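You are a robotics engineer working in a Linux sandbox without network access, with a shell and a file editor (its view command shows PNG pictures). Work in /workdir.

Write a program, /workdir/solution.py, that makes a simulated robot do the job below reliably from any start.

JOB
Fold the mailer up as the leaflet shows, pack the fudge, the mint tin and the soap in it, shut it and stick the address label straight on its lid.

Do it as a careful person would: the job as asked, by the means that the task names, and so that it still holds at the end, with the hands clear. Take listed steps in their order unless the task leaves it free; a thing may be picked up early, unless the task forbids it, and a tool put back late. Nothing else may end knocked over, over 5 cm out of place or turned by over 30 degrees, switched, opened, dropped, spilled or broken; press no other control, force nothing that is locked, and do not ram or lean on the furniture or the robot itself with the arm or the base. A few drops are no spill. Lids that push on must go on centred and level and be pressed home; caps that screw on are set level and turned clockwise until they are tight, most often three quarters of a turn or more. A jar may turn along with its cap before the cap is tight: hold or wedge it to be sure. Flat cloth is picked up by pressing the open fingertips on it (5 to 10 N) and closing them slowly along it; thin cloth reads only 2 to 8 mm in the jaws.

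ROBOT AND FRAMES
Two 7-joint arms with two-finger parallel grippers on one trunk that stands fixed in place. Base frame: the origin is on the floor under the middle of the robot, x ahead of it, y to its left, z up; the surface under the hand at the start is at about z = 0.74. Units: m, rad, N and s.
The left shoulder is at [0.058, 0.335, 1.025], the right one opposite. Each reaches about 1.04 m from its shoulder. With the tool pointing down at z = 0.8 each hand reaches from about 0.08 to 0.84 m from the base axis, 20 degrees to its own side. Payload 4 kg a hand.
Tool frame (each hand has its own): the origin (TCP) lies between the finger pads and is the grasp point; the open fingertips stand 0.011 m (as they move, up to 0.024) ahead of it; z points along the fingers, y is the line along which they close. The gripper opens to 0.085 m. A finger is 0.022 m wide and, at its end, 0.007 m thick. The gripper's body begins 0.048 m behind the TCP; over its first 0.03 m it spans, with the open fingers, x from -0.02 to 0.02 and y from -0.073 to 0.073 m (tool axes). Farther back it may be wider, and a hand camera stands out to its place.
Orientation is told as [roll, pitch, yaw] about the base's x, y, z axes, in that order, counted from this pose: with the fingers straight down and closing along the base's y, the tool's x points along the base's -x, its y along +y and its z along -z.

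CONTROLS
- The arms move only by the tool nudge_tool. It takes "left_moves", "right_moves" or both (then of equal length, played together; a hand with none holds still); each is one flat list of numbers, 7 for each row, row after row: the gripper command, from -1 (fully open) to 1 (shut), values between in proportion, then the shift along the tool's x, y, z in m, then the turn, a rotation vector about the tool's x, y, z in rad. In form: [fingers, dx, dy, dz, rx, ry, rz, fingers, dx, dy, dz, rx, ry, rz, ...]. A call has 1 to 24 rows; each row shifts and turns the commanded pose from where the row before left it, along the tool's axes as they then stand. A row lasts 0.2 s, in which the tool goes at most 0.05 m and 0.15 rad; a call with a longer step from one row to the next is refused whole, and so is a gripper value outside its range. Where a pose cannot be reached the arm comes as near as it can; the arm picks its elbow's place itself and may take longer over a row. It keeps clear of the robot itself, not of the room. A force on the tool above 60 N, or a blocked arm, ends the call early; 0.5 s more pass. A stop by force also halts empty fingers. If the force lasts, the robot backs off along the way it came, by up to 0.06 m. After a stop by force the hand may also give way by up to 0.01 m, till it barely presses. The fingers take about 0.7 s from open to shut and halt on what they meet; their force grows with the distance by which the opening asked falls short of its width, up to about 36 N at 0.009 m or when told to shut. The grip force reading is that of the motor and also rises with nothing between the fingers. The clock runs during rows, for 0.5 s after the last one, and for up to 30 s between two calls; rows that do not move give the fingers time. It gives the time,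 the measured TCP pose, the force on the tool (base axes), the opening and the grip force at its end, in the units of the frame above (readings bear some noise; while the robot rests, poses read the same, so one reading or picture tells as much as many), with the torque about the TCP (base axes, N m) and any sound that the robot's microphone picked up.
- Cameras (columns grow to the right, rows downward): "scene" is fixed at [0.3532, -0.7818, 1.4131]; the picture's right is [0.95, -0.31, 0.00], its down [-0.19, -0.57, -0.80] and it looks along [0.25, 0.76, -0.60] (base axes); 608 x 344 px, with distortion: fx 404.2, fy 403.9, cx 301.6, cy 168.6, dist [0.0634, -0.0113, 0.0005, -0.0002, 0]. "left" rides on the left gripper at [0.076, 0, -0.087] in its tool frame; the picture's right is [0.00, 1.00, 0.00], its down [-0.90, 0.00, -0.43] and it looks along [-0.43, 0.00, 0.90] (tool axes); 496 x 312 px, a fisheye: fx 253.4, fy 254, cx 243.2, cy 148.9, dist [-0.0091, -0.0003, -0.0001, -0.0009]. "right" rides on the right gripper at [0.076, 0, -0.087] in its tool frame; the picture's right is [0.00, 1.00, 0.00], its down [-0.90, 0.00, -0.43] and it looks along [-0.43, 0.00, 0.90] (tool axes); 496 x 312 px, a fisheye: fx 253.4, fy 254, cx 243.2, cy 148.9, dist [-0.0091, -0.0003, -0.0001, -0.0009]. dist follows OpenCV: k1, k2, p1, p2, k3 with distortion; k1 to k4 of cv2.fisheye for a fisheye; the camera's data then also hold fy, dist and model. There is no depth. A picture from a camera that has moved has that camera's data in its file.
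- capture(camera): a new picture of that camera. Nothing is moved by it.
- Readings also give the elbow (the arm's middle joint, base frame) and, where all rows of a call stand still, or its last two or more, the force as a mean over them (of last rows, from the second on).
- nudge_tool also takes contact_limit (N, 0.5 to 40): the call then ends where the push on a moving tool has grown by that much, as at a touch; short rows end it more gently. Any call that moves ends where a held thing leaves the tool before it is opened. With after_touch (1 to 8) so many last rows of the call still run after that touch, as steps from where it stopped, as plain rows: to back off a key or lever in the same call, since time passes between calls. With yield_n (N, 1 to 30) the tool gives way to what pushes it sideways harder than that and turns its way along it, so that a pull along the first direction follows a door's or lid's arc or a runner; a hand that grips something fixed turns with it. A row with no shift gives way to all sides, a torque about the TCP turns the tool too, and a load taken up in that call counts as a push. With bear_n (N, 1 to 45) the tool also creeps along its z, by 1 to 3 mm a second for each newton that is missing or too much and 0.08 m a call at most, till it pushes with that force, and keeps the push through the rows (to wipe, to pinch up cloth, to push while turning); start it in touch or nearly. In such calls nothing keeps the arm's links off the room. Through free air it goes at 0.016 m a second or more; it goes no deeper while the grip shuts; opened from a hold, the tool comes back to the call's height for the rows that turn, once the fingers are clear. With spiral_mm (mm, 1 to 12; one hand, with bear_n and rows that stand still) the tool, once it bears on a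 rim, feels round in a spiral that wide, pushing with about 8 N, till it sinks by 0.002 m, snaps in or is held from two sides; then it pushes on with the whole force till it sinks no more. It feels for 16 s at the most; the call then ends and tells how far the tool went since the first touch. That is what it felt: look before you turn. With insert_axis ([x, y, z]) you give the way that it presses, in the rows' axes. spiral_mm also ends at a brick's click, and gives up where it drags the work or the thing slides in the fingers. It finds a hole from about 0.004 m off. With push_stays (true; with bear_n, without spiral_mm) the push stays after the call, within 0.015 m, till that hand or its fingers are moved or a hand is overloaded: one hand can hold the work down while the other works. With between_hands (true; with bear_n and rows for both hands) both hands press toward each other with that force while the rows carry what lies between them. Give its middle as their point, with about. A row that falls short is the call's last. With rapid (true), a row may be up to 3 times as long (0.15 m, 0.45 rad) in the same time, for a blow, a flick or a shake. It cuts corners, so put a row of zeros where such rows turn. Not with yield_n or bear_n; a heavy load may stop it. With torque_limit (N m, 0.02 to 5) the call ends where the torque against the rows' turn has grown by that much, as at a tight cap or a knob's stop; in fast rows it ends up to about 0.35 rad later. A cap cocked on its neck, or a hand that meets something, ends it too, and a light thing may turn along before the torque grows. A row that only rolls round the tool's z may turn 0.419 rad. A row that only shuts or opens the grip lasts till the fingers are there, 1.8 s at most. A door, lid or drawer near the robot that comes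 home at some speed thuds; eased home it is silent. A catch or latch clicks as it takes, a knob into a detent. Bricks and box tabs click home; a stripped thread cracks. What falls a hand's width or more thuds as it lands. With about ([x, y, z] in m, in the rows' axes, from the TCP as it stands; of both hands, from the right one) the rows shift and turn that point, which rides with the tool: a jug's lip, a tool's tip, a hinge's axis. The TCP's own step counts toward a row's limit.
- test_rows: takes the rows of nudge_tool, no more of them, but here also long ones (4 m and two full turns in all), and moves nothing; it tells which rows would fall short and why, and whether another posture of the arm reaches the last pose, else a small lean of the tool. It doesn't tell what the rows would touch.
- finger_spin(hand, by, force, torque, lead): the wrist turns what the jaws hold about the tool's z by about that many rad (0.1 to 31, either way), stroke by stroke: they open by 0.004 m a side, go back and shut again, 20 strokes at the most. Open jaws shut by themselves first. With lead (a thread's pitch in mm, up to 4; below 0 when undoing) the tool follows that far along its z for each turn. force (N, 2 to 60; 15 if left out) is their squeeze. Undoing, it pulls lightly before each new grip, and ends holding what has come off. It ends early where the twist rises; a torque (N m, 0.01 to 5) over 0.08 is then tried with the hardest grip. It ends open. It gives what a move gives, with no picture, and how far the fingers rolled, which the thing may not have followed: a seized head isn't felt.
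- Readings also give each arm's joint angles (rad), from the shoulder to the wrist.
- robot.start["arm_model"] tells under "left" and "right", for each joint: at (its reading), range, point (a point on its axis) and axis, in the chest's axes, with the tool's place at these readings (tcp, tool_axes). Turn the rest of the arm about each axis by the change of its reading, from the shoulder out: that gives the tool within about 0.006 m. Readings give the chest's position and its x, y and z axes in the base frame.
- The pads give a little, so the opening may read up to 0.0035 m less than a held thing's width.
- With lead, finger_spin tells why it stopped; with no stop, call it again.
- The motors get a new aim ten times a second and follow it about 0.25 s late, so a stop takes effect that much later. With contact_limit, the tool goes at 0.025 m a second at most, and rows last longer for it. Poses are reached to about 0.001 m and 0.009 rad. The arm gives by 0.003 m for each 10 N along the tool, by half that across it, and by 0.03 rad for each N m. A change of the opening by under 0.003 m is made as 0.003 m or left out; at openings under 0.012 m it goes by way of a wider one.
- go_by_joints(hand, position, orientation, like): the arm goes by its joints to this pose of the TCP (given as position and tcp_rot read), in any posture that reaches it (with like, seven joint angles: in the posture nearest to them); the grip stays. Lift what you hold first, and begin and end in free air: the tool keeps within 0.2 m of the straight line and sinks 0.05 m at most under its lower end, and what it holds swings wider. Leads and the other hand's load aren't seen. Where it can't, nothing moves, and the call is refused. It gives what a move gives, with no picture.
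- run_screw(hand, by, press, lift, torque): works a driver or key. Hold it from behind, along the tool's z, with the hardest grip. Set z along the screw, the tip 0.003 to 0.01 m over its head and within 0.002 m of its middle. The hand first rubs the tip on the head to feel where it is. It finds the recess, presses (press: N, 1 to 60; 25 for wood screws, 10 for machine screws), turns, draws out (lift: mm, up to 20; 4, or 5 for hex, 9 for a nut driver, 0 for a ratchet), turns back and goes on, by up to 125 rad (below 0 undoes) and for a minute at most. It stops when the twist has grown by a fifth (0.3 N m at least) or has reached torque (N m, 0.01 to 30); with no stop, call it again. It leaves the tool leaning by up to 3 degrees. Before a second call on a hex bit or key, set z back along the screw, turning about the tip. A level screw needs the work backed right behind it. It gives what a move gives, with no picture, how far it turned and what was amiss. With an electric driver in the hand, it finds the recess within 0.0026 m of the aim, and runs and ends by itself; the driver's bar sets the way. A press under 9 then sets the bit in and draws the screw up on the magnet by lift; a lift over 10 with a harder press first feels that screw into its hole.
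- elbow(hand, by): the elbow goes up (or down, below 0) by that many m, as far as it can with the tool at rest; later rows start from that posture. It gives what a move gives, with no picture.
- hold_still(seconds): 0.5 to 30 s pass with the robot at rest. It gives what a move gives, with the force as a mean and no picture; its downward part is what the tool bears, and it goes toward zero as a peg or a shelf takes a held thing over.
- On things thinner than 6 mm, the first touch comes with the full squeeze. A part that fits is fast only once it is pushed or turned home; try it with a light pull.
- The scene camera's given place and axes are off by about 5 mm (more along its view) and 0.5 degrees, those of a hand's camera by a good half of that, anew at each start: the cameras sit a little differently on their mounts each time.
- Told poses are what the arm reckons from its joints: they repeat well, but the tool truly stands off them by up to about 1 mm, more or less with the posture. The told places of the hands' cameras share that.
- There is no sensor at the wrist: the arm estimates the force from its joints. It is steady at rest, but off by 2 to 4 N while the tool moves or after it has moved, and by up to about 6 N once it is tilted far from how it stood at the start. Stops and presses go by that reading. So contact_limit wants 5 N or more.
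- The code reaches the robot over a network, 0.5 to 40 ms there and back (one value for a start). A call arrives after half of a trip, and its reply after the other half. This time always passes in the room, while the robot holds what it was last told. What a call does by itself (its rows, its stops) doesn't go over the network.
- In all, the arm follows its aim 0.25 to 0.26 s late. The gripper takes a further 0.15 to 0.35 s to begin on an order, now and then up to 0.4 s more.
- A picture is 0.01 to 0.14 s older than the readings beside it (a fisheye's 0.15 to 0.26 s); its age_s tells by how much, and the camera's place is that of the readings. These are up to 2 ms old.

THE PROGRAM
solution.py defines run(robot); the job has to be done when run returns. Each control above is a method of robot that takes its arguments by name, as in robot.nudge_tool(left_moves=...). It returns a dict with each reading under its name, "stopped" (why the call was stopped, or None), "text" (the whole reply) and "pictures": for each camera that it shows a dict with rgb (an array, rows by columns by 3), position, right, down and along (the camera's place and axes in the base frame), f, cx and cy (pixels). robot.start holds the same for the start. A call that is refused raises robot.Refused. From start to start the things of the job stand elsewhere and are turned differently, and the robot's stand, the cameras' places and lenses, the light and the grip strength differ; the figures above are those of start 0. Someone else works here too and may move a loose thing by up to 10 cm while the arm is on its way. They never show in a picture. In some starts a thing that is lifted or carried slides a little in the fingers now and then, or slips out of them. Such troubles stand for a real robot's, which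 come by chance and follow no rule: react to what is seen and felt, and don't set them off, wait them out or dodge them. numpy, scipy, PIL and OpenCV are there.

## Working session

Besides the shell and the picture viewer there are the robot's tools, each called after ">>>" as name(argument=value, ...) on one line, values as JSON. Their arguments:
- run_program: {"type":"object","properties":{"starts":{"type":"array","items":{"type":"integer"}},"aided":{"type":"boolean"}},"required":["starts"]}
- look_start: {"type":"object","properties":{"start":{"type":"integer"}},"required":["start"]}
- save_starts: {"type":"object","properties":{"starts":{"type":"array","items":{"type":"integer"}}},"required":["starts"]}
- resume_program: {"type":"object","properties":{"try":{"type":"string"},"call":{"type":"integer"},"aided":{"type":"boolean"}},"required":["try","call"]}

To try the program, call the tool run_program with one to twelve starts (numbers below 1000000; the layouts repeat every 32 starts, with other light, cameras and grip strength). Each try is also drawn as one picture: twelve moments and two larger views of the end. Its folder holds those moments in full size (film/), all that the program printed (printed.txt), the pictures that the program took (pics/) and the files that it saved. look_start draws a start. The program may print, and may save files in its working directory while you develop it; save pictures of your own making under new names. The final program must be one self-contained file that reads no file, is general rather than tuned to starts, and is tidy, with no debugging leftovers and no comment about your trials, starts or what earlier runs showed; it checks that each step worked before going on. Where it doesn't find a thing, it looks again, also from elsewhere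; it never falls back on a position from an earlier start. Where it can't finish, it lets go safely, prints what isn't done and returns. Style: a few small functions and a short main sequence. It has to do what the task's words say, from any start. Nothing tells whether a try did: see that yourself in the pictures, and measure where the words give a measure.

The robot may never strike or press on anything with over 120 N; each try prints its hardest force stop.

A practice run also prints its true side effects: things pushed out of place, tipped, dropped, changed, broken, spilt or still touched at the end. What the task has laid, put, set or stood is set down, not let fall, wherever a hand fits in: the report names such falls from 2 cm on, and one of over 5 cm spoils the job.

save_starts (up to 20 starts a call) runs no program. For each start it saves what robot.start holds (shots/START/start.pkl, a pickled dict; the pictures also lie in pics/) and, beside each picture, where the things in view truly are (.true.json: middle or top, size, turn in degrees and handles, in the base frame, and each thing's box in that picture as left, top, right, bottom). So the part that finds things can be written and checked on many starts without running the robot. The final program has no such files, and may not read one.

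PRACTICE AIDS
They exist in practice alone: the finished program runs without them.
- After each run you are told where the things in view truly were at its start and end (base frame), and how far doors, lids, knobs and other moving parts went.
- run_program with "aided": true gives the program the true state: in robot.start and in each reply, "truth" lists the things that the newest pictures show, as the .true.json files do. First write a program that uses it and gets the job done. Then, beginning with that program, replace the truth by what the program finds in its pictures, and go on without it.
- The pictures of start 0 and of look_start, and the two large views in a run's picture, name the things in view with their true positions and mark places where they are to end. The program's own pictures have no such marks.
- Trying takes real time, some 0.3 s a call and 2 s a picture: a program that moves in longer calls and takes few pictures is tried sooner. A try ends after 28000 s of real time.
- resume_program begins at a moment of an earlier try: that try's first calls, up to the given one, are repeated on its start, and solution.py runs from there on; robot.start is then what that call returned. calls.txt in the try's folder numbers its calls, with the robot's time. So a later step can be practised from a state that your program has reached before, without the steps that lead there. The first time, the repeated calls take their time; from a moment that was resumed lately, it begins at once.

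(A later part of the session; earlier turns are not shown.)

```bash
cd /workdir && cat >> view.py <<'E'
import json,glob
def truth(s):
    T={}
    for f in sorted(glob.glob(f'/workdir/shots/{s}/pics/*.true.json')):
        for t in json.load(open(f))['things']: T[t['name']]=t
    return T
E
python3 -c "
from view import *
for s in range(32):
    T=truth(s); m=T['mailer']; l=T.get('address label',{})
    print(s,m['centre'],m['size'],m['yaw'],T['mailer inside']['size'],'| L',l.get('centre'),l.get('size'),l.get('yaw'), len(T))
for s in range(32):
    T=truth(s)
    print(s,*[(T[k]['centre'][:2],T[k]['size'],T[k]['yaw']) for k in ['fudge','mint tin','soap']])
names=set()
for s in range(32): names|=set(truth(s))
print(names)
"
```

```text
0 [0.63, -0.033, 0.741] [0.196, 0.118, 0.003] 138.0 [0.152, 0.091] | L [0.684, -0.423, 0.816] [0.076, 0.1, 0.0] -108.0 16
1 [0.562, 0.082, 0.741] [0.196, 0.118, 0.003] -173.0 [0.152, 0.091] | L [0.431, -0.327, 0.816] [0.076, 0.1, 0.0] -65.0 16
2 [0.487, -0.051, 0.741] [0.196, 0.118, 0.003] -85.0 [0.152, 0.091] | L [0.493, -0.422, 0.816] [0.076, 0.1, 0.0] -105.0 16
3 [0.498, -0.136, 0.741] [0.196, 0.118, 0.003] -15.0 [0.152, 0.091] | L [0.475, -0.386, 0.816] [0.076, 0.1, 0.0] -121.0 16
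4 [0.519, -0.041, 0.741] [0.196, 0.118, 0.003] -99.0 [0.152, 0.091] | L [0.658, -0.347, 0.816] [0.076, 0.1, 0.0] -64.0 16
5 [0.549, 0.037, 0.741] [0.196, 0.118, 0.003] -120.0 [0.152, 0.091] | L [0.577, -0.331, 0.816] [0.076, 0.1, 0.0] -69.0 16
6 [0.63, -0.032, 0.741] [0.196, 0.118, 0.003] 74.0 [0.152, 0.091] | L [0.577, -0.465, 0.816] [0.076, 0.1, 0.0] -62.0 16
7 [0.53, 0.086, 0.741] [0.196, 0.118, 0.003] -106.0 [0.152, 0.091] | L [0.508, -0.313, 0.816] [0.076, 0.1, 0.0] -109.0 16
8 [0.569, -0.072, 0.741] [0.196, 0.118, 0.003] -18.0 [0.152, 0.091] | L [0.438, -0.333, 0.816] [0.076, 0.1, 0.0] -78.0 16
9 [0.584, -0.028, 0.741] [0.196, 0.118, 0.003] -56.0 [0.152, 0.091] | L [0.636, -0.367, 0.816] [0.076, 0.1, 0.0] -77.0 16
10 [0.595, 0.086, 0.741] [0.196, 0.118, 0.003] -111.0 [0.152, 0.091] | L [0.568, -0.334, 0.816] [0.076, 0.1, 0.0] -107.0 16
11 [0.583, 0.173, 0.741] [0.196, 0.118, 0.003] -59.0 [0.152, 0.091] | L [0.621, -0.279, 0.816] [0.076, 0.1, 0.0] -108.0 16
12 [0.581, 0.041, 0.741] [0.196, 0.118, 0.003] -11.0 [0.152, 0.091] | L [0.564, -0.39, 0.816] [0.076, 0.1, 0.0] -112.0 16
13 [0.545, -0.205, 0.741] [0.196, 0.118, 0.003] -30.0 [0.152, 0.091] | L [0.498, -0.448, 0.816] [0.076, 0.1, 0.0] -88.0 16
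14 [0.626, -0.009, 0.741] [0.196, 0.118, 0.003] 172.0 [0.152, 0.091] | L [0.645, -0.457, 0.816] [0.076, 0.1, 0.0] -70.0 16
15 [0.496, 0.001, 0.741] [0.196, 0.118, 0.003] -93.0 [0.152, 0.091] | L [0.537, -0.445, 0.816] [0.076, 0.1, 0.0] -80.0 16
16 [0.58, -0.083, 0.741] [0.196, 0.118, 0.003] -9.0 [0.152, 0.091] | L [0.441, -0.389, 0.816] [0.076, 0.1, 0.0] -75.0 16
17 [0.527, 0.079, 0.741] [0.196, 0.118, 0.003] -103.0 [0.152, 0.091] | L [0.519, -0.302, 0.816] [0.076, 0.1, 0.0] -127.0 16
18 [0.634, 0.065, 0.741] [0.196, 0.118, 0.003] 140.0 [0.152, 0.091] | L [0.518, -0.36, 0.816] [0.076, 0.1, 0.0] -90.0 16
19 [0.55, -0.092, 0.741] [0.196, 0.118, 0.003] -77.0 [0.152, 0.091] | L [0.718, -0.457, 0.816] [0.076, 0.1, 0.0] -52.0 16
20 [0.602, 0.019, 0.741] [0.196, 0.118, 0.003] -127.0 [0.152, 0.091] | L [0.609, -0.344, 0.816] [0.076, 0.1, 0.0] -88.0 16
21 [0.505, -0.048, 0.741] [0.196, 0.118, 0.003] -54.0 [0.152, 0.091] | L [0.548, -0.394, 0.816] [0.076, 0.1, 0.0] -113.0 16
22 [0.519, -0.096, 0.741] [0.196, 0.118, 0.003] -101.0 [0.152, 0.091] | L [0.694, -0.358, 0.816] [0.076, 0.1, 0.0] -111.0 16
23 [0.607, -0.022, 0.741] [0.196, 0.118, 0.003] 56.0 [0.152, 0.091] | L [0.523, -0.341, 0.816] [0.076, 0.1, 0.0] -119.0 16
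24 [0.644, 0.153, 0.741] [0.196, 0.118, 0.003] 153.0 [0.152, 0.091] | L [0.429, -0.294, 0.816] [0.076, 0.1, 0.0] -115.0 16
25 [0.53, 0.167, 0.741] [0.196, 0.118, 0.003] -140.0 [0.152, 0.091] | L [0.577, -0.295, 0.816] [0.076, 0.1, 0.0] -80.0 16
26 [0.606, -0.095, 0.741] [0.196, 0.118, 0.003] 7.0 [0.152, 0.091] | L [0.592, -0.445, 0.816] [0.076, 0.1, 0.0] -63.0 16
27 [0.471, 0.101, 0.741] [0.196, 0.118, 0.003] -88.0 [0.152, 0.091] | L [0.487, -0.3, 0.816] [0.076, 0.1, 0.0] -119.0 16
28 [0.549, -0.076, 0.741] [0.196, 0.118, 0.003] -91.0 [0.152, 0.091] | L [0.487, -0.401, 0.816] [0.076, 0.1, 0.0] -122.0 16
29 [0.521, 0.125, 0.741] [0.196, 0.118, 0.003] -160.0 [0.152, 0.091] | L [0.53, -0.286, 0.816] [0.076, 0.1, 0.0] -53.0 16
30 [0.546, -0.055, 0.741] [0.196, 0.118, 0.003] -82.0 [0.152, 0.091] | L [0.62, -0.41, 0.816] [0.076, 0.1, 0.0] -102.0 16
31 [0.521, 0.024, 0.741] [0.196, 0.118, 0.003] -84.0 [0.152, 0.091] | L [0.651, -0.248, 0.816] [0.076, 0.1, 0.0] -116.0 16
0 ([0.671, 0.251], [0.11, 0.054, 0.016], -102.0) ([0.567, 0.365], [0.08, 0.048, 0.016], -136.0) ([0.501, 0.246], [0.074, 0.046, 0.016], 88.0)
1 ([0.675, 0.444], [0.11, 0.054, 0.016], -35.0) ([0.505, 0.554], [0.08, 0.048, 0.016], -167.0) ([0.436, 0.397], [0.074, 0.046, 0.016], -156.0)
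2 ([0.73, 0.322], [0.11, 0.054, 0.016], -153.0) ([0.586, 0.228], [0.08, 0.048, 0.016], 65.0) ([0.455, 0.276], [0.074, 0.046, 0.016], -112.0)
3 ([0.607, 0.387], [0.11, 0.054, 0.016], -107.0) ([0.424, 0.188], [0.08, 0.048, 0.016], 91.0) ([0.361, 0.407], [0.074, 0.046, 0.016], -178.0)
4 ([0.629, 0.341], [0.11, 0.054, 0.016], -99.0) ([0.685, 0.147], [0.08, 0.048, 0.016], -136.0) ([0.506, 0.275], [0.074, 0.046, 0.016], -150.0)
5 ([0.613, 0.496], [0.11, 0.054, 0.016], -83.0) ([0.736, 0.302], [0.08, 0.048, 0.016], 1.0) ([0.588, 0.335], [0.074, 0.046, 0.016], 79.0)
6 ([0.741, 0.407], [0.11, 0.054, 0.016], 30.0) ([0.517, 0.197], [0.08, 0.048, 0.016], 143.0) ([0.609, 0.333], [0.074, 0.046, 0.016], 50.0)
7 ([0.653, 0.423], [0.11, 0.054, 0.016], 162.0) ([0.721, 0.273], [0.08, 0.048, 0.016], -170.0) ([0.527, 0.437], [0.074, 0.046, 0.016], 118.0)
8 ([0.575, 0.311], [0.11, 0.054, 0.016], 114.0) ([0.38, 0.319], [0.08, 0.048, 0.016], -84.0) ([0.71, 0.352], [0.074, 0.046, 0.016], 80.0)
9 ([0.764, 0.258], [0.11, 0.054, 0.016], 1.0) ([0.676, 0.38], [0.08, 0.048, 0.016], -78.0) ([0.511, 0.293], [0.074, 0.046, 0.016], 128.0)
10 ([0.803, 0.274], [0.11, 0.054, 0.016], -144.0) ([0.568, 0.448], [0.08, 0.048, 0.016], 5.0) ([0.525, 0.329], [0.074, 0.046, 0.016], 100.0)
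11 ([0.822, 0.453], [0.11, 0.054, 0.016], 68.0) ([0.713, 0.578], [0.08, 0.048, 0.016], -95.0) ([0.59, 0.565], [0.074, 0.046, 0.016], 177.0)
12 ([0.779, 0.334], [0.11, 0.054, 0.016], 154.0) ([0.601, 0.42], [0.08, 0.048, 0.016], 24.0) ([0.495, 0.506], [0.074, 0.046, 0.016], 63.0)
13 ([0.453, 0.086], [0.11, 0.054, 0.016], 165.0) ([0.66, 0.157], [0.08, 0.048, 0.016], -96.0) ([0.479, 0.367], [0.074, 0.046, 0.016], -151.0)
14 ([0.652, 0.381], [0.11, 0.054, 0.016], 177.0) ([0.521, 0.284], [0.08, 0.048, 0.016], 28.0) ([0.774, 0.214], [0.074, 0.046, 0.016], -169.0)
15 ([0.788, 0.176], [0.11, 0.054, 0.016], -34.0) ([0.607, 0.335], [0.08, 0.048, 0.016], -76.0) ([0.72, 0.339], [0.074, 0.046, 0.016], -93.0)
16 ([0.687, 0.426], [0.11, 0.054, 0.016], -1.0) ([0.397, 0.107], [0.08, 0.048, 0.016], -81.0) ([0.629, 0.287], [0.074, 0.046, 0.016], -160.0)
17 ([0.626, 0.457], [0.11, 0.054, 0.016], -88.0) ([0.707, 0.326], [0.08, 0.048, 0.016], 136.0) ([0.455, 0.33], [0.074, 0.046, 0.016], 109.0)
18 ([0.733, 0.349], [0.11, 0.054, 0.016], 84.0) ([0.508, 0.338], [0.08, 0.048, 0.016], -108.0) ([0.456, 0.428], [0.074, 0.046, 0.016], 169.0)
19 ([0.611, 0.241], [0.11, 0.054, 0.016], -161.0) ([0.575, 0.364], [0.08, 0.048, 0.016], 138.0) ([0.728, 0.177], [0.074, 0.046, 0.016], 177.0)
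20 ([0.805, 0.319], [0.11, 0.054, 0.016], -144.0) ([0.631, 0.282], [0.08, 0.048, 0.016], 61.0) ([0.536, 0.377], [0.074, 0.046, 0.016], 87.0)
21 ([0.374, 0.287], [0.11, 0.054, 0.016], 60.0) ([0.698, 0.299], [0.08, 0.048, 0.016], -178.0) ([0.53, 0.321], [0.074, 0.046, 0.016], -82.0)
22 ([0.762, 0.332], [0.11, 0.054, 0.016], 163.0) ([0.61, 0.315], [0.08, 0.048, 0.016], 33.0) ([0.802, 0.154], [0.074, 0.046, 0.016], 66.0)
23 ([0.747, 0.353], [0.11, 0.054, 0.016], -156.0) ([0.533, 0.402], [0.08, 0.048, 0.016], -68.0) ([0.448, 0.457], [0.074, 0.046, 0.016], -89.0)
24 ([0.644, 0.436], [0.11, 0.054, 0.016], 161.0) ([0.411, 0.462], [0.08, 0.048, 0.016], 83.0) ([0.47, 0.358], [0.074, 0.046, 0.016], 134.0)
25 ([0.514, 0.49], [0.11, 0.054, 0.016], -5.0) ([0.672, 0.433], [0.08, 0.048, 0.016], -62.0) ([0.423, 0.365], [0.074, 0.046, 0.016], -6.0)
26 ([0.677, 0.324], [0.11, 0.054, 0.016], 30.0) ([0.521, 0.367], [0.08, 0.048, 0.016], -12.0) ([0.447, 0.269], [0.074, 0.046, 0.016], -15.0)
27 ([0.661, 0.299], [0.11, 0.054, 0.016], -17.0) ([0.513, 0.459], [0.08, 0.048, 0.016], -68.0) ([0.376, 0.459], [0.074, 0.046, 0.016], -82.0)
28 ([0.7, 0.194], [0.11, 0.054, 0.016], -53.0) ([0.514, 0.283], [0.08, 0.048, 0.016], 151.0) ([0.485, 0.404], [0.074, 0.046, 0.016], 100.0)
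29 ([0.665, 0.348], [0.11, 0.054, 0.016], -90.0) ([0.502, 0.395], [0.08, 0.048, 0.016], 24.0) ([0.618, 0.467], [0.074, 0.046, 0.016], 88.0)
30 ([0.715, 0.186], [0.11, 0.054, 0.016], -125.0) ([0.699, 0.369], [0.08, 0.048, 0.016], -17.0) ([0.481, 0.318], [0.074, 0.046, 0.016], 30.0)
31 ([0.61, 0.47], [0.11, 0.054, 0.016], -145.0) ([0.766, 0.346], [0.08, 0.048, 0.016], -19.0) ([0.628, 0.313], [0.074, 0.046, 0.016], -59.0)
{'mailer left lid wing', 'mailer left front ear', 'mailer front wall', 'mailer', 'mailer right wall top', 'mailer right back ear', 'mailer right lid wing', 'mailer right outer wall', 'mailer back wall', 'mailer left outer wall', 'mailer lid', 'address label', 'mailer left wall top', 'fudge', 'mailer inside', 'mailer left inner wall', 'mailer right inner wall', 'soap', 'mailer tuck flap', 'mint tin', 'label feeder', 'mailer left back ear', 'mailer right front ear'}
```

```bash
cd /workdir && python3 -c "
from view import *
np.set_printoptions(precision=4,suppress=True)
acc={}
for s in range(32):
    T=truth(s); m=T['mailer']
    c=np.array(m['centre']); 
    d=np.array(T['mailer tuck flap']['handles'][0])-np.array(T['mailer front wall']['centre']); d[2]=0; d/=np.linalg.norm(d)
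    Y=d; X=np.cross(Y,[0,0,1]); R=np.array([X,Y,[0,0,1]])
    if s<3: print(np.degrees(np.arctan2(X[1],X[0])), m['yaw'])
    for k,t in T.items():
        if k.startswith('mailer'):
            for f in ['centre','pivot','top']:
                if f in t: acc.setdefault((k,f),[]).append(R@(np.array(t[f])-c))
            if 'handles' in t: acc.setdefault((k,'h'),[]).append(R@(np.array(t['handles'][0])-c))
            if 'axis' in t: acc.setdefault((k,'axis'),[]).append(R@(np.array(t['axis'])))
    if 'label feeder' in T: print(s,T['label feeder'],T['address label'])
for k in sorted(acc): print(k,np.mean(acc[k],0),np.std(acc[k],0),len(acc[k]))
"
```

```text
137.48955292199918 138.0Traceback (most recent call last):
  File "<string>", line 8, in <module>
    d=np.array(T['mailer tuck flap']['handles'][0])-np.array(T['mailer front wall']['centre']); d[2]=0; d/=np.linalg.norm(d)
               ~^^^^^^^^^^^^^^^^^^^^
KeyError: 'mailer tuck flap'
```

>>> look_start(start=2)

```text
time_s: 0.0
left_position: [0.4863, 0.2439, 1.0523]
left_tcp_rot: [0.0, 0.0, -0.002]
left_ft_force: [0.0, 0.0, 0.0]
left_ft_torque: [0.0, 0.0, 0.0]
left_opening: 0.085
left_grip_force: 0.1
left_joint angles: [-0.068, 0.333, -0.375, 1.461, 0.124, 1.372, 2.829]
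left_elbow: [0.1951, 0.345, 1.423]
right_position: [0.437, -0.1446, 1.0455]
right_tcp_rot: [0.002, -0.002, -0.002]
right_ft_force: [0.0, 0.0, 0.0]
right_ft_torque: [0.0, 0.0, 0.0]
right_opening: 0.085
right_grip_force: 0.1
right_joint angles: [-0.044, 0.353, -0.702, 1.518, 0.23, 1.351, 2.463]
right_elbow: [0.2008, -0.343, 1.421]
chest position: [-0.0001, -0.0, 1.0248]
chest axes: [[1.0, -0.0002, 0.0], [0.0002, 1.0, 0.0], [0.0, 0.0, 1.0]]
pictures: runs/003_start2/pics/000_scene.png, runs/003_start2/pics/000_right.png, runs/003_start2/pics/000_left.png
```

```bash
cd /workdir && python3 -c "
from view import *
np.set_printoptions(precision=4,suppress=True)
acc={}
for s in range(32):
    T=truth(s); m=T['mailer']
    c=np.array(m['centre']); 
    a=np.radians(m['yaw'])
    X=np.array([np.cos(a),np.sin(a),0]); Y=np.cross([0,0,1],X); R=np.array([X,Y,[0,0,1]])
    for k,t in T.items():
        if k.startswith('mailer'):
            for f in ['centre','pivot','top']:
                if f in t: acc.setdefault((k,f),[]).append(R@(np.array(t[f])-c))
            if 'handles' in t: acc.setdefault((k,'h'),[]).append(R@(np.array(t['handles'][0])-c))
            if 'axis' in t: acc.setdefault((k,'axis'),[]).append(R@(np.array(t['axis'])))
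    if 'label feeder' in T: print(s,T['label feeder'],T['address label'])
for k in sorted(acc): print(k,np.mean(acc[k],0),np.std(acc[k],0),len(acc[k]))
"; ls runs runs/*
```

```text
1 {'name': 'label feeder', 'centre': [0.461, -0.313, 0.777], 'size': [0.12, 0.118, 0.075], 'yaw': -65.0, 'tilt': 0, 'foot_top_z': [0.74, 0.815], 'box': [309, 241, 391, 329]} {'name': 'address label', 'centre': [0.431, -0.327, 0.816], 'size': [0.076, 0.1, 0.0], 'yaw': -65.0, 'tilt': 0, 'foot_top_z': [0.815, 0.816], 'box': [309, 256, 372, 312]}
4 {'name': 'label feeder', 'centre': [0.688, -0.333, 0.777], 'size': [0.12, 0.118, 0.075], 'yaw': -64.0, 'tilt': 0, 'foot_top_z': [0.74, 0.815], 'box': [304, 242, 372, 312]} {'name': 'address label', 'centre': [0.658, -0.347, 0.816], 'size': [0.076, 0.1, 0.0], 'yaw': -64.0, 'tilt': 0, 'foot_top_z': [0.815, 0.816], 'box': [297, 251, 351, 287]}
8 {'name': 'label feeder', 'centre': [0.471, -0.326, 0.777], 'size': [0.12, 0.118, 0.075], 'yaw': -78.0, 'tilt': 0, 'foot_top_z': [0.74, 0.815], 'box': [305, 259, 368, 329]} {'name': 'address label', 'centre': [0.438, -0.333, 0.816], 'size': [0.076, 0.1, 0.0], 'yaw': -78.0, 'tilt': 0, 'foot_top_z': [0.815, 0.816], 'box': [301, 273, 350, 319]}
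13 {'name': 'label feeder', 'centre': [0.531, -0.447, 0.777], 'size': [0.12, 0.118, 0.075], 'yaw': -88.0, 'tilt': 0, 'foot_top_z': [0.74, 0.815], 'box': [326, 74, 363, 111]} {'name': 'address label', 'centre': [0.498, -0.448, 0.816], 'size': [0.076, 0.1, 0.0], 'yaw': -88.0, 'tilt': 0, 'foot_top_z': [0.815, 0.816], 'box': [339, 78, 370, 92]}
16 {'name': 'label feeder', 'centre': [0.473, -0.38, 0.777], 'size': [0.12, 0.118, 0.075], 'yaw': -75.0, 'tilt': 0, 'foot_top_z': [0.74, 0.815], 'box': [273, 233, 339, 301]} {'name': 'address label', 'centre': [0.441, -0.389, 0.816], 'size': [0.076, 0.1, 0.0], 'yaw': -75.0, 'tilt': 0, 'foot_top_z': [0.815, 0.816], 'box': [267, 242, 319, 280]}
26 {'name': 'label feeder', 'centre': [0.622, -0.43, 0.777], 'size': [0.12, 0.118, 0.075], 'yaw': -63.0, 'tilt': 0, 'foot_top_z': [0.74, 0.815], 'box': [318, 77, 346, 109]} {'name': 'address label', 'centre': [0.592, -0.445, 0.816], 'size': [0.076, 0.1, 0.0], 'yaw': -63.0, 'tilt': 0, 'foot_top_z': [0.815, 0.816], 'box': [328, 80, 352, 93]}
28 {'name': 'label feeder', 'centre': [0.515, -0.419, 0.777], 'size': [0.12, 0.118, 0.075], 'yaw': -122.0, 'tilt': 0, 'foot_top_z': [0.74, 0.815], 'box': [294, 242, 350, 307]} {'name': 'address label', 'centre': [0.487, -0.401, 0.816], 'size': [0.076, 0.1, 0.0], 'yaw': -122.0, 'tilt': 0, 'foot_top_z': [0.815, 0.816], 'box': [285, 246, 332, 280]}
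29 {'name': 'label feeder', 'centre': [0.557, -0.267, 0.777], 'size': [0.12, 0.118, 0.075], 'yaw': -53.0, 'tilt': 0, 'foot_top_z': [0.74, 0.815], 'box': [339, 88, 382, 127]} {'name': 'address label', 'centre': [0.53, -0.286, 0.816], 'size': [0.076, 0.1, 0.0], 'yaw': -53.0, 'tilt': 0, 'foot_top_z': [0.815, 0.816], 'box': [353, 89, 388, 104]}
('mailer', 'centre') [0. 0. 0.] [0. 0. 0.] 32
('mailer back wall', 'axis') [ 1.0002 -0.0003  0.    ] [0.0026 0.0047 0.    ] 25
('mailer back wall', 'centre') [-0.0001  0.0938  0.    ] [0.0006 0.0003 0.    ] 25
('mailer back wall', 'pivot') [-0.0001  0.0591  0.    ] [0.0005 0.0004 0.    ] 25
('mailer front wall', 'axis') [-1.0002 -0.0006  0.    ] [0.0032 0.0051 0.    ] 26
('mailer front wall', 'centre') [ 0.    -0.093  0.   ] [0.0006 0.0003 0.    ] 26
('mailer front wall', 'pivot') [ 0.    -0.059  0.   ] [0.0005 0.0004 0.    ] 26
('mailer inside', 'top') [-0.      0.0042  0.002 ] [0.0004 0.0003 0.    ] 32
('mailer left back ear', 'axis') [0.0021 1.     0.    ] [0.0034 0.0026 0.    ] 11
('mailer left back ear', 'centre') [-0.1214  0.0924  0.    ] [0.0004 0.0005 0.    ] 11
('mailer left back ear', 'h') [-0.1419  0.0885  0.    ] [0.0004 0.0005 0.    ] 11
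('mailer left back ear', 'pivot') [-0.0949  0.0944  0.    ] [0.0005 0.0004 0.    ] 11
('mailer left front ear', 'axis') [-0.0007  0.9999  0.    ] [0.0047 0.0035 0.    ] 18
('mailer left front ear', 'centre') [-0.1213 -0.0921  0.    ] [0.0006 0.0007 0.    ] 18
('mailer left front ear', 'h') [-0.1418 -0.0883  0.    ] [0.0004 0.0007 0.    ] 18
('mailer left front ear', 'pivot') [-0.0949 -0.0943  0.    ] [0.0006 0.0005 0.    ] 18
('mailer left inner wall', 'axis') [0.0006 1.0003 0.    ] [0.0045 0.0028 0.    ] 17
('mailer left inner wall', 'centre') [-0.2082  0.0002  0.    ] [0.0002 0.001  0.    ] 17
('mailer left inner wall', 'h') [-0.2345  0.0001  0.    ] [0.0003 0.001  0.    ] 17
('mailer left inner wall', 'pivot') [-0.1742  0.0001  0.    ] [0.0002 0.0008 0.    ] 17
('mailer left lid wing', 'axis') [0.0001 1.0008 0.    ] [0.0039 0.0018 0.    ] 11
('mailer left lid wing', 'centre') [-0.1129  0.1857  0.    ] [0.0007 0.0006 0.    ] 11
('mailer left lid wing', 'h') [-0.1392  0.1973  0.    ] [0.0008 0.0005 0.    ] 11
('mailer left lid wing', 'pivot') [-0.0871  0.1839  0.    ] [0.0007 0.0004 0.    ] 11
('mailer left outer wall', 'axis') [0.0001 1.0003 0.    ] [0.0047 0.0029 0.    ] 21
('mailer left outer wall', 'centre') [-0.133  0.     0.   ] [0.0005 0.0007 0.    ] 21
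('mailer left outer wall', 'pivot') [-0.0984  0.0001  0.    ] [0.0004 0.0005 0.    ] 21
('mailer left wall top', 'axis') [0.0005 1.0003 0.    ] [0.0043 0.0027 0.    ] 19
('mailer left wall top', 'centre') [-0.171   0.0002  0.    ] [0.0004 0.0007 0.    ] 19
('mailer left wall top', 'pivot') [-0.1673  0.0001  0.    ] [0.0003 0.0007 0.    ] 19
('mailer lid', 'axis') [ 1.     -0.0005  0.    ] [0.0027 0.005  0.    ] 13
('mailer lid', 'centre') [-0.      0.1856  0.    ] [0.001  0.0004 0.    ] 13
('mailer lid', 'pivot') [-0.     0.128  0.   ] [0.0008 0.0003 0.    ] 13
('mailer right back ear', 'axis') [ 0.0006 -1.0004  0.    ] [0.0052 0.0029 0.    ] 23
('mailer right back ear', 'centre') [0.1211 0.0923 0.    ] [0.0006 0.0007 0.    ] 23
('mailer right back ear', 'h') [0.1417 0.0884 0.    ] [0.0006 0.0007 0.    ] 23
('mailer right back ear', 'pivot') [0.0948 0.0944 0.    ] [0.0006 0.0006 0.    ] 23
('mailer right front ear', 'axis') [ 0.0004 -1.0004  0.    ] [0.0053 0.0031 0.    ] 26
('mailer right front ear', 'centre') [ 0.1214 -0.0919  0.    ] [0.0006 0.0006 0.    ] 26
('mailer right front ear', 'h') [ 0.1419 -0.0881  0.    ] [0.0005 0.0007 0.    ] 26
('mailer right front ear', 'pivot') [ 0.095 -0.094  0.   ] [0.0004 0.0005 0.    ] 26
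('mailer right inner wall', 'axis') [ 0.0004 -1.0003  0.    ] [0.0048 0.0032 0.    ] 24
('mailer right inner wall', 'centre') [0.208  0.0003 0.    ] [0.0004 0.001  0.    ] 24
('mailer right inner wall', 'h') [0.2343 0.0004 0.    ] [0.0004 0.0011 0.    ] 24
('mailer right inner wall', 'pivot') [0.1741 0.0003 0.    ] [0.0003 0.0008 0.    ] 24
('mailer right lid wing', 'axis') [-0.0008 -0.9998  0.    ] [0.005  0.0029 0.    ] 14
('mailer right lid wing', 'centre') [0.1128 0.1857 0.    ] [0.001  0.0005 0.    ] 14
('mailer right lid wing', 'h') [0.1393 0.1971 0.    ] [0.0012 0.0008 0.    ] 14
('mailer right lid wing', 'pivot') [0.087  0.1838 0.    ] [0.0011 0.0004 0.    ] 14
('mailer right outer wall', 'axis') [ 0.0004 -1.0004  0.    ] [0.0053 0.0031 0.    ] 26
('mailer right outer wall', 'centre') [0.1331 0.0002 0.    ] [0.0003 0.0007 0.    ] 26
('mailer right outer wall', 'pivot') [0.0983 0.0002 0.    ] [0.0005 0.0006 0.    ] 26
('mailer right wall top', 'axis') [ 0.0004 -1.0004  0.    ] [0.0053 0.0031 0.    ] 26
('mailer right wall top', 'centre') [0.1708 0.0002 0.    ] [0.0004 0.0009 0.    ] 26
('mailer right wall top', 'pivot') [0.1673 0.0002 0.    ] [0.0004 0.0008 0.    ] 26
('mailer tuck flap', 'axis') [ 1.0005 -0.0004  0.    ] [0.0021 0.0056 0.    ] 12
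('mailer tuck flap', 'centre') [-0.0001  0.2737  0.    ] [0.0014 0.0004 0.    ] 12
('mailer tuck flap', 'h') [-0.0001  0.2968  0.    ] [0.0015 0.0003 0.    ] 12
('mailer tuck flap', 'pivot') [-0.      0.2427  0.    ] [0.0012 0.0004 0.    ] 12
runs:
003_start2

runs/003_start2:
pics
```

```bash
cd /workdir && cat > base.py <<'E'
import numpy as np, cv2, pickle
from scipy.spatial.transform import Rotation as Rot

DOWN = np.diag([-1.0, 1.0, -1.0])
def rpy_to_R(rpy): return Rot.from_euler('xyz', rpy).as_matrix() @ DOWN
def R_to_rpy(R): return Rot.from_matrix(R @ DOWN).as_euler('xyz')
def unit(v):
    v = np.asarray(v, float); return v / np.linalg.norm(v)
def Kof(p): return np.array([[p['f'], 0, p['cx']], [0, p['fy'], p['cy']], [0, 0, 1.0]])
def axes(p): return np.array([p['right'], p['down'], p['along']], float)
def project(p, P):
    P = np.asarray(P, float)
    c = (P - p['position']) @ axes(p).T
    x, y, z = c[..., 0], c[..., 1], c[..., 2]
    k = p['dist']
    if p['model'] == 'fisheye':
        r = np.hypot(x, y) + 1e-12
        t = np.arctan2(r, z); t2 = t * t
        s = t * (1 + t2 * (k[0] + t2 * (k[1] + t2 * (k[2] + t2 * k[3])))) / r
        u, v = x * s, y * s
        ok = t < 1.3
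    else:
        ok = z > 0.02
        z = np.where(ok, z, 1)
        a, b = x / z, y / z; r2 = a * a + b * b
        ok &= r2 < 1.5
        g = 1 + r2 * (k[0] + r2 * (k[1] + r2 * k[4]))
        u = a * g + 2 * k[2] * a * b + k[3] * (r2 + 2 * a * a)
        v = b * g + k[2] * (r2 + 2 * b * b) + 2 * k[3] * a * b
    out = np.stack([p['f'] * u + p['cx'], p['fy'] * v + p['cy']], -1)
    out[~ok] = -1e4
    return out
def rays(p, uv):
    uv = np.asarray(uv, float).reshape(-1, 1, 2)
    d = np.asarray(p['dist'], float)
    n = cv2.fisheye.undistortPoints(uv, Kof(p), d) if p['model'] == 'fisheye' else cv2.undistortPoints(uv, Kof(p), d)
    n = np.c_[n.reshape(-1, 2), np.ones(len(uv))]
    r = n @ axes(p)
    return r / np.linalg.norm(r, axis=1)[:, None]
def on_plane(p, uv, z):
    r = rays(p, uv); o = np.asarray(p['position'])
    return o + r * ((z - o[2]) / r[:, 2])[:, None]
def ortho(p, origin, ex, ey, w, h, res):
    i, j = np.meshgrid(np.arange(w), np.arange(h))
    P = np.asarray(origin) + res * (i[..., None] * np.asarray(ex) + j[..., None] * np.asarray(ey))
    m = project(p, P).astype(np.float32)
    return cv2.remap(p['rgb'], m[..., 0], m[..., 1], cv2.INTER_CUBIC)
E
python3 -c "
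from view import *; from base import *
p=load(0)['pictures']['scene']
print(on_plane(p,[[472,224],[371,138],[199,96],[262,340],[387,69]],0.74))
p=load(2)['pictures']['scene']
print(on_plane(p,[[441,219],[380,148],[218,105],[290,340],[393,88]],0.74))
ims=[load(s)['pictures'][k]['rgb'] for s in range(6) for k in ['right','left']]
save('v/b.png',np.vstack([np.hstack(ims[i*4:i*4+4]) for i in range(3)]))
"
```

```text
[[ 0.94011209 -0.25622519  0.74      ]
 [ 0.88163095  0.15264179  0.74      ]
 [ 0.41284394  0.60003077  0.74      ]
 [ 0.40879222 -0.38598404  0.74      ]
 [ 1.17191912  0.6064103   0.74      ]]
[[ 0.91213128 -0.23369429  0.74      ]
 [ 0.89526257  0.17944816  0.74      ]
 [ 0.36835882  0.67652862  0.74      ]
 [ 0.41055012 -0.5223954   0.74      ]
 [ 1.15351137  0.66812919  0.74      ]]
```

View /workdir/v/b.png

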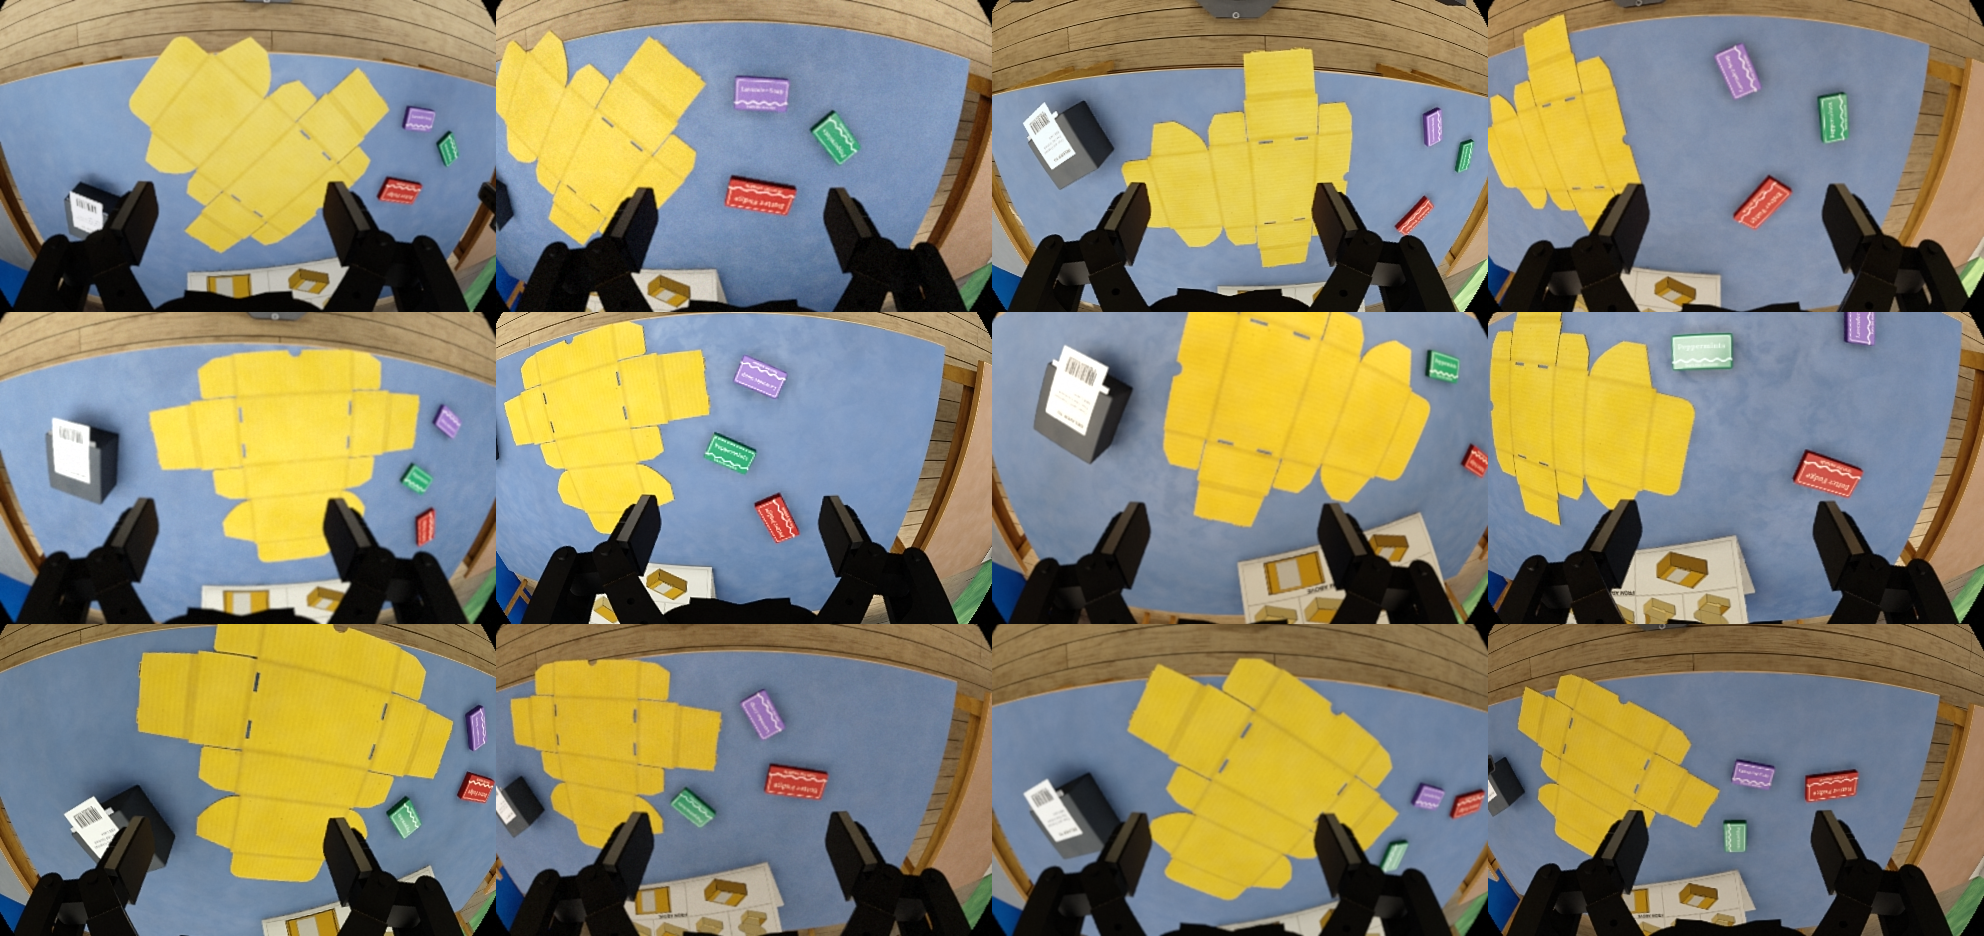

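```bash
cd /workdir && cat > mv0.py <<'E'
CAM_P = np.array([0.076, 0, -0.087])
CAM_R = np.array([[0, 1, 0], [-0.9023, 0, -0.4312], [-0.4312, 0, 0.9023]])
class Bot:
    def __init__(s, robot):
        s.r = robot; s.last = robot.start; s.grip = {'left': -1.0, 'right': -1.0}; s.n = 0
        s.shots = {}
    def pose(s, h): return np.array(s.last[h + '_position']), rpy_to_R(s.last[h + '_tcp_rot'])
    def rows(s, h, p1, R1, n, g):
        p0, R0 = s.pose(h)
        w = Rot.from_matrix(R0.T @ R1).as_rotvec()
        out = []
        for i in range(n):
            Ri = R0 @ Rot.from_rotvec(w * i / n).as_matrix()
            out.append([g, *(Ri.T @ (p1 - p0) / n), *(w / n)])
        return out
    def go(s, h, p1, R1=None, g=None, step=0.045, **kw):
        p0, R0 = s.pose(h); p1 = np.array(p1, float)
        if R1 is None: R1 = R0
        if g is not None: s.grip[h] = g
        n = int(max(1, np.ceil(np.linalg.norm(p1 - p0) / step), np.ceil(Rot.from_matrix(R0.T @ R1).magnitude() / 0.14)))
        rows = s.rows(h, p1, R1, n, s.grip[h])
        for i in range(0, n, 24):
            s.last = s.r.nudge_tool(**{h + '_moves': [float(x) for r in rows[i:i + 24] for x in r]}, **kw)
            if s.last['stopped']: print('STOP', s.last['stopped']); break
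        p, R = s.pose(h)
        print(h, 'err', np.round(p - p1, 4), round(Rot.from_matrix(R.T @ R1).magnitude(), 3), 'F', s.last[h + '_ft_force'], list(s.last['pictures']))
    def look(s, h, eye, at, right, name):
        a = unit(np.array(at) - eye); r = unit(np.array(right) - a * np.dot(a, right)); d = np.cross(a, r)
        R = np.array([r, d, a]).T @ CAM_R
        R = Rot.from_matrix(R).as_matrix()
        s.go(h, np.array(eye) - R @ CAM_P, R)
        s.snap(h, name)
    def snap(s, cam, name):
        r = s.r.capture(camera=cam)
        s.shots[name] = r['pictures'][cam]
        return r
    def dump(s): pickle.dump(s.shots, open('shots.pkl', 'wb'))
E
cat > e1.py <<'E'
def run(robot):
    b = Bot(robot)
    b.go('left', [0.45, 0.4, 1.05])
    print(b.last['text'])
    print({k:v for k,v in b.last.items() if k not in ('pictures','text')})
    b.look('right', [0.5, -0.05, 1.1], [0.56, -0.05, 0.74], [0, 1, 0], 'b0')
    b.look('right', [0.46, -0.2, 0.93], [0.5, -0.2, 0.74], [0, 1, 0], 'b1')
    b.look('right', [0.46, 0.08, 0.93], [0.5, 0.08, 0.74], [0, 1, 0], 'b2')
    b.look('right', [0.68, -0.04, 0.93], [0.72, -0.04, 0.74], [0, 1, 0], 'b3')
    b.look('right', [0.72, -0.03, 1.05], [1.0, -0.02, 0.92], [0, 1, 0], 'l0')
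    r=b.snap('scene','s')
    print(r['text']); print(r.keys())
    b.look('right', [0.45, -0.41, 1.05], [0.53, -0.42, 0.8], [0, 1, 0], 'f0')
    b.look('right', [0.28, -0.38, 0.87], [0.5, -0.42, 0.82], [0, -1, 0], 'f1')
    b.dump()
E
cat base.py mv0.py e1.py > solution.py
```

```text
(no output)
```

>>> run_program(starts=[2], aided=true)

```text
start 2: the program ran to its end; ended at 19 s after 16 calls; force stops 0; side effects: none; picture: runs/004_start2/film.png
truly, at the start (base frame, m): mailer middle [0.487, -0.051, 0.741], turned -85.0 degrees; fudge middle [0.73, 0.322, 0.748], turned -153.0 degrees; mailer inside top [0.491, -0.051, 0.743], turned -85.0 degrees; mint tin middle [0.586, 0.228, 0.748], turned 65.0 degrees; soap middle [0.455, 0.276, 0.748], turned -112.0 degrees; address label middle [0.493, -0.422, 0.816], turned -105.0 degrees; mailer right front ear middle [0.407, -0.181, 0.741], turned to -0.0 degrees (shut 90.0, open 0.0); mailer right outer wall middle [0.5, -0.184, 0.741], turned to -0.0 degrees (shut 90.0, open 0.0); mailer front wall middle [0.394, -0.06, 0.741], turned to 0.0 degrees (shut 90.0, open 0.0); mailer right wall top middle [0.503, -0.221, 0.741], turned to 0.0 degrees (shut 90.0, open 0.0); mailer left inner wall middle [0.467, 0.156, 0.741], turned to 0.0 degrees (shut 90.0, open 0.0); mailer right inner wall middle [0.507, -0.258, 0.741], turned to 0.0 degrees (shut 90.0, open 0.0); mailer left wall top middle [0.471, 0.119, 0.741], turned to 0.0 degrees (shut 90.0, open 0.0); mailer right back ear middle [0.59, -0.163, 0.741], turned to 0.0 degrees (shut 90.0, open 0.0); mailer left outer wall middle [0.474, 0.081, 0.741], turned to -0.0 degrees (shut 90.0, open 0.0); mailer back wall middle [0.58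, -0.042, 0.741], turned to -0.0 degrees (shut 90.0, open 0.0)
truly, at the end (base frame, m): mailer middle [0.487, -0.051, 0.741], turned -85.0 degrees; fudge middle [0.73, 0.322, 0.748], turned -153.0 degrees; mailer inside top [0.491, -0.051, 0.743], turned -85.0 degrees; mint tin middle [0.586, 0.228, 0.748], turned 65.0 degrees; soap middle [0.455, 0.276, 0.748], turned -112.0 degrees; address label middle [0.493, -0.422, 0.816], turned -105.0 degrees; label feeder middle [0.525, -0.43, 0.777], turned -105.0 degrees; mailer right inner wall middle [0.507, -0.258, 0.741], turned to 0.0 degrees (shut 90.0, open 0.0); mailer right wall top middle [0.503, -0.221, 0.741], turned to 0.0 degrees (shut 90.0, open 0.0); mailer right front ear middle [0.407, -0.181, 0.741], turned to -0.0 degrees (shut 90.0, open 0.0); mailer right outer wall middle [0.5, -0.184, 0.741], turned to -0.0 degrees (shut 90.0, open 0.0); mailer right back ear middle [0.59, -0.163, 0.741], turned to 0.0 degrees (shut 90.0, open 0.0); mailer front wall middle [0.394, -0.06, 0.741], turned to 0.0 degrees (shut 90.0, open 0.0); mailer right lid wing middle [0.682, -0.146, 0.741], turned to 0.0 degrees (shut 90.0, open 0.0); mailer left inner wall middle [0.467, 0.156, 0.741], turned to 0.0 degrees (shut 90.0, open 0.0); mailer back wall middle [0.58, -0.042, 0.741], turned to -0.0 degrees (shut 90.0, open 0.0)
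truly, parts that move: mailer right front ear turns from 90 (shut) to 0 (open) degrees: -0 at the start, -0 to -0 on the way, -0 at the end; mailer right outer wall turns from 90 (shut) to 0 (open) degrees: -0 at the start, -0 to -0 on the way, -0 at the end; mailer front wall turns from 90 (shut) to 0 (open) degrees: 0 at the start, 0 to 0 on the way, 0 at the end; mailer right wall top turns from 90 (shut) to 0 (open) degrees: 0 at the start, 0 to 0 on the way, 0 at the end; mailer left inner wall turns from 90 (shut) to 0 (open) degrees: 0 at the start, 0 to 0 on the way, 0 at the end; mailer right inner wall turns from 90 (shut) to 0 (open) degrees: 0 at the start, 0 to 0 on the way, 0 at the end; mailer left wall top turns from 90 (shut) to 0 (open) degrees: 0 at the start, 0 to 0 on the way, 0 at the end; mailer right back ear turns from 90 (shut) to 0 (open) degrees: 0 at the start, 0 to 0 on the way, 0 at the end
07, -0.181, 0.741], 'handles': [[0.412, -0.201, 0.741]], 'moves': 'turns', 'axis': [-1.0, -0.09, 0.0], 'pivot': [0.402, -0.154, 0.741], 'now': -0.0, 'shut_open': [90.0, 0.0]}, {'name': 'mailer right outer wall', 'centre': [0.5, -0.184, 0.741], 'moves': 'turns', 'axis': [-1.0, -0.09, 0.0], 'pivot': [0.496, -0.149, 0.741], 'now': -0.0, 'shut_open': [90.0, 0.0]}, {'name': 'mailer front wall', 'centre': [0.394, -0.06, 0.741], 'moves': 'turns', 'axis': [-0.09, 1.0, 0.0], 'pivot': [0.428, -0.057, 0.741], 'now': 0.0, 'shut_open': [90.0, 0.0]}, {'name': 'mailer right wall top', 'centre': [0.503, -0.221, 0.741], 'moves': 'turns', 'axis': [-1.0, -0.09, 0.0], 'pivot': [0.503, -0.218, 0.741], 'now': 0.0, 'shut_open': [90.0, 0.0]}, {'name': 'mailer right inner wall', 'centre': [0.507, -0.258, 0.741], 'handles': [[0.509, -0.284, 0.741]], 'moves': 'turns', 'axis': [-1.0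, -0.09, 0.0], 'pivot': [0.503, -0.224, 0.741], 'now': 0.0, 'shut_open': [90.0, 0.0]}, {'name': 'mailer right back ear', 'centre': [0.59, -0.163, 0.741], 'handles': [[0.588, -0.184, 0.741]], 'moves': 'turns', 'axis': [-1.0, -0.09, 0.0], 'pivot': [0.59, -0.137, 0.741], 'now': 0.0, 'shut_open': [90.0, 0.0]}, {'name': 'mailer back wall', 'centre': [0.58, -0.042, 0.741], 'moves': 'turns', 'axis': [0.09, -1.0, 0.0], 'pivot': [0.546, -0.046, 0.741], 'now': -0.0, 'shut_open': [90.0, 0.0]}, {'name': 'mailer left front ear', 'centre': [0.384, 0.061, 0.741], 'handles': [[0.386, 0.082, 0.741]], 'moves': 'turns', 'axis': [1.0, 0.09, 0.0], 'pivot': [0.384, 0.034, 0.741], 'now': -0.0, 'shut_open': [90.0, 0.0]}, {'name': 'mailer left outer wall', 'centre': [0.474, 0.081, 0.741], 'moves': 'turns', 'axis': [1.0, 0.09, 0.0], 'pivot': [0.478, 0.047, 0.741], 'now': -0.0, 'shut_open': [90.0, 0.0]}, {'name': 'mailer right lid wing', 'centre': [0.682, -0.146, 0.741], 'handles': [[0.696, -0.171, 0.741]], 'moves': 'turns', 'axis': [-1.0, -0.09, 0.0], 'pivot': [0.678, -0.12, 0.741], 'now': 0.0, 'shut_open': [90.0, 0.0]}]}
right err [-0.     -0.0002  0.0001] 0.006 F [-1.9, 0.5, 0.3] []
right err [ 0.001   0.0003 -0.0008] 0.005 F [-1.1, 1.0, -1.2] []
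right err [ 0.0002 -0.0002 -0.0001] 0.006 F [-3.0, -0.5, 0.1] []
right err [-0.1033  0.0547 -0.0003] 0.008 F [-2.4, 0.1, 1.0] []
right err [-0.0008  0.0013 -0.    ] 0.007 F [-0.7, 2.5, 1.1] []
taken
dict_keys(['stopped', 'text', 'taken', 'truth', 'pictures'])
right err [ 0.0004  0.0012 -0.0008] 0.005 F [-0.5, 0.6, -0.3] []
right err [ 0.0223 -0.0024  0.0232] 0.517 F [-3.3, 0.4, -1.2] []
```

```bash
cd /workdir && ls -R runs/004_start2; cat runs/004_start2/calls.txt | cut -c1-200; cut -c1-1500 runs/004_start2/printed.txt; python3 -c "
from view import *; from base import *
S=pickle.load(open('runs/004_start2/shots.pkl','rb'))
ims=[S[k]['rgb'] for k in ['b0','b1','b2','b3','f0','f1']]
save('v/b.png',np.vstack([np.hstack(ims[i*3:i*3+3]) for i in range(2)]),1.3)
save('v/a.png',S['l0']['rgb'][::-1,::-1].copy(),3.5)
"
```

```text
runs/004_start2:
calls.txt
film
film.png
pics
printed.txt
shots.pkl
solution.py

runs/004_start2/film:
00_0s.png
01_0s.png
02_7s.png
03_7s.png
04_7s.png
05_10s.png
06_10s.png
07_19s.png
08_19s.png
09_19s.png
10_19s.png
11_19s.png

runs/004_start2/pics:
000_left.json
000_left.png
000_right.json
000_right.png
000_scene.json
000_scene.png
003_right.json
003_right.png
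005_right.json
005_right.png
008_right.json
008_right.png
010_right.json
010_right.png
012_right.json
012_right.png
013_scene.json
013_scene.png
015_right.json
015_right.png
018_right.json
018_right.png
1 1.6 s nudge_tool
2 3.0 s nudge_tool
3 3.0 s capture
4 4.7 s nudge_tool
5 4.7 s capture
6 6.6 s nudge_tool
7 6.6 s capture
8 8.4 s nudge_tool
9 8.4 s capture
10 10.4 s nudge_tool
11 10.4 s capture
12 10.5 s capture
13 14.1 s nudge_tool
14 14.1 s capture
15 19.2 s nudge_tool
16 19.2 s capture
left err [-0.0008 -0.0003  0.0002] 0.003 F [-1.5, -0.9, -0.3] []
time_s: 1.6
left_position: [0.4492, 0.3997, 1.0502]
left_tcp_rot: [-0.002, -0.002, -0.004]
left_ft_force: [-1.5, -0.9, -0.3]
left_ft_torque: [0.26, -0.38, -0.02]
left_opening: 0.085
left_grip_force: 0.0
left_joint angles: [-0.833, 0.328, -0.887, 1.578, 0.258, 1.354, 3.061]
left_elbow: [0.143, 0.4321, 1.4251]
right_position: [0.437, -0.1445, 1.0455]
right_tcp_rot: [0.003, -0.002, -0.002]
right_ft_force: [0.5, 0.6, 0.0]
right_ft_torque: [-0.08, 0.13, -0.03]
right_opening: 0.085
right_grip_force: 0.0
right_joint angles: [-0.044, 0.353, -0.702, 1.518, 0.229, 1.351, 2.463]
right_elbow: [0.2008, -0.343, 1.421]
left joints allow a turn about the tool's z of: [0.873, -6.283]
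chest position: [-0.0001, -0.0, 1.0248]
chest axes: [[1.0, 0.0001, 0.0], [-0.0001, 1.0, 0.0001], [0.0, -0.0001, 1.0]]
{'stopped': None, 'time_s': 1.6, 'left_position': [0.4492, 0.3997, 1.0502], 'left_tcp_rot': [-0.002, -0.002, -0.004], 'left_ft_force': [-1.5, -0.9, -0.3], 'left_ft_torque': [0.26, -0.38, -0.02], 'left_opening': 0.085, 'left_grip_force': 0.0, 'left_joint angles': [-0.833, 0.328, -0.887, 1.578, 0.258, 1.354, 3.061], 'left_elbow': [0.143, 0.4321, 1.4251], 'right_position': [0.437, -0.1445, 1.0455], 'right_tcp_rot': [0.003, -0.002, -0.002], 'right_ft_force': [0.5, 0.6, 0.0], 'right_ft_torque': [-0.08, 0.13, -0.03], 'right_opening': 0.085, 'right_grip_force': 0.0, 'right_joint angles': [-0.044, 0.353, -0.702, 1.518, 0.229, 1.351, 2.463], 'right_elbow': [0.2008, -0.343, 1.421], "left joints allow a turn about the tool's z of": [0.873, -6.283], 'chest position': [-0.0001, -0.0, 1.0248], 'chest axes': [[1.0, 0.0001, 0.0], [-0.0001, 1.0, 0.0001], [0.0, -0.0001, 1.0]], 'truth': [{'name': 'mailer', 'centre': [0.487, -0.051, 0.741], 'size': [0.196, 0.118, 0.003], 'yaw': -85.0, 'tilt': 0, 'foot_top_z': [0.74, 0.743]}, {'name': 'fudge', 'centre': [0.73, 0.322, 0.748], 'size': [0.11, 0.054, 0.016], 'yaw': -153.0, 'tilt': 0, 'foot_top_z': [0.74, 0.756]}, {'name': 'mailer inside', 'top': [0.491, -0.051, 0.743], 'size': [0.152, 0.091], 'yaw': -85.0}, {'name': 'mint tin', 'centre': [0.586, 0.228, 0.748], 'size': [0.08, 0.048, 0.016], 'yaw': 65.0, 'tilt': 0, 'foot_top_z': [0.74, 0.756]}, {'name': 'soap', 'centre': [0.455, 0.276, 0.748], 'size': [0.074, 0.046, 0.016], 'yaw': -112.0, 'tilt': 0, 'f
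right err [-0.     -0.0002  0.0001] 0.006 F [-1.9, 0.5, 0.3] []
right err [ 0.001   0.0003 -0.0008] 0.005 F [-1.1, 1.0, -1.2] []
right err [ 0.0002 -0.0002 -0.0001] 0.006 F [-3.0, -0.5, 0.1] []
right err [-0.1033  0.0547 -0.0003] 0.008 F [-2.4, 0.1, 1.0] []
right err [-0.0008  0.0013 -0.    ] 0.007 F [-0.7, 2.5, 1.1] []
taken
dict_keys(['stopped', 'text', 'taken', 'truth', 'pictures'])
right err [ 0.0004  0.0012 -0.0008] 0.005 F [-0.5, 0.6, -0.3] []
right err [ 0.0223 -0.0024  0.0232] 0.517 F [-3.3, 0.4, -1.2] []
```

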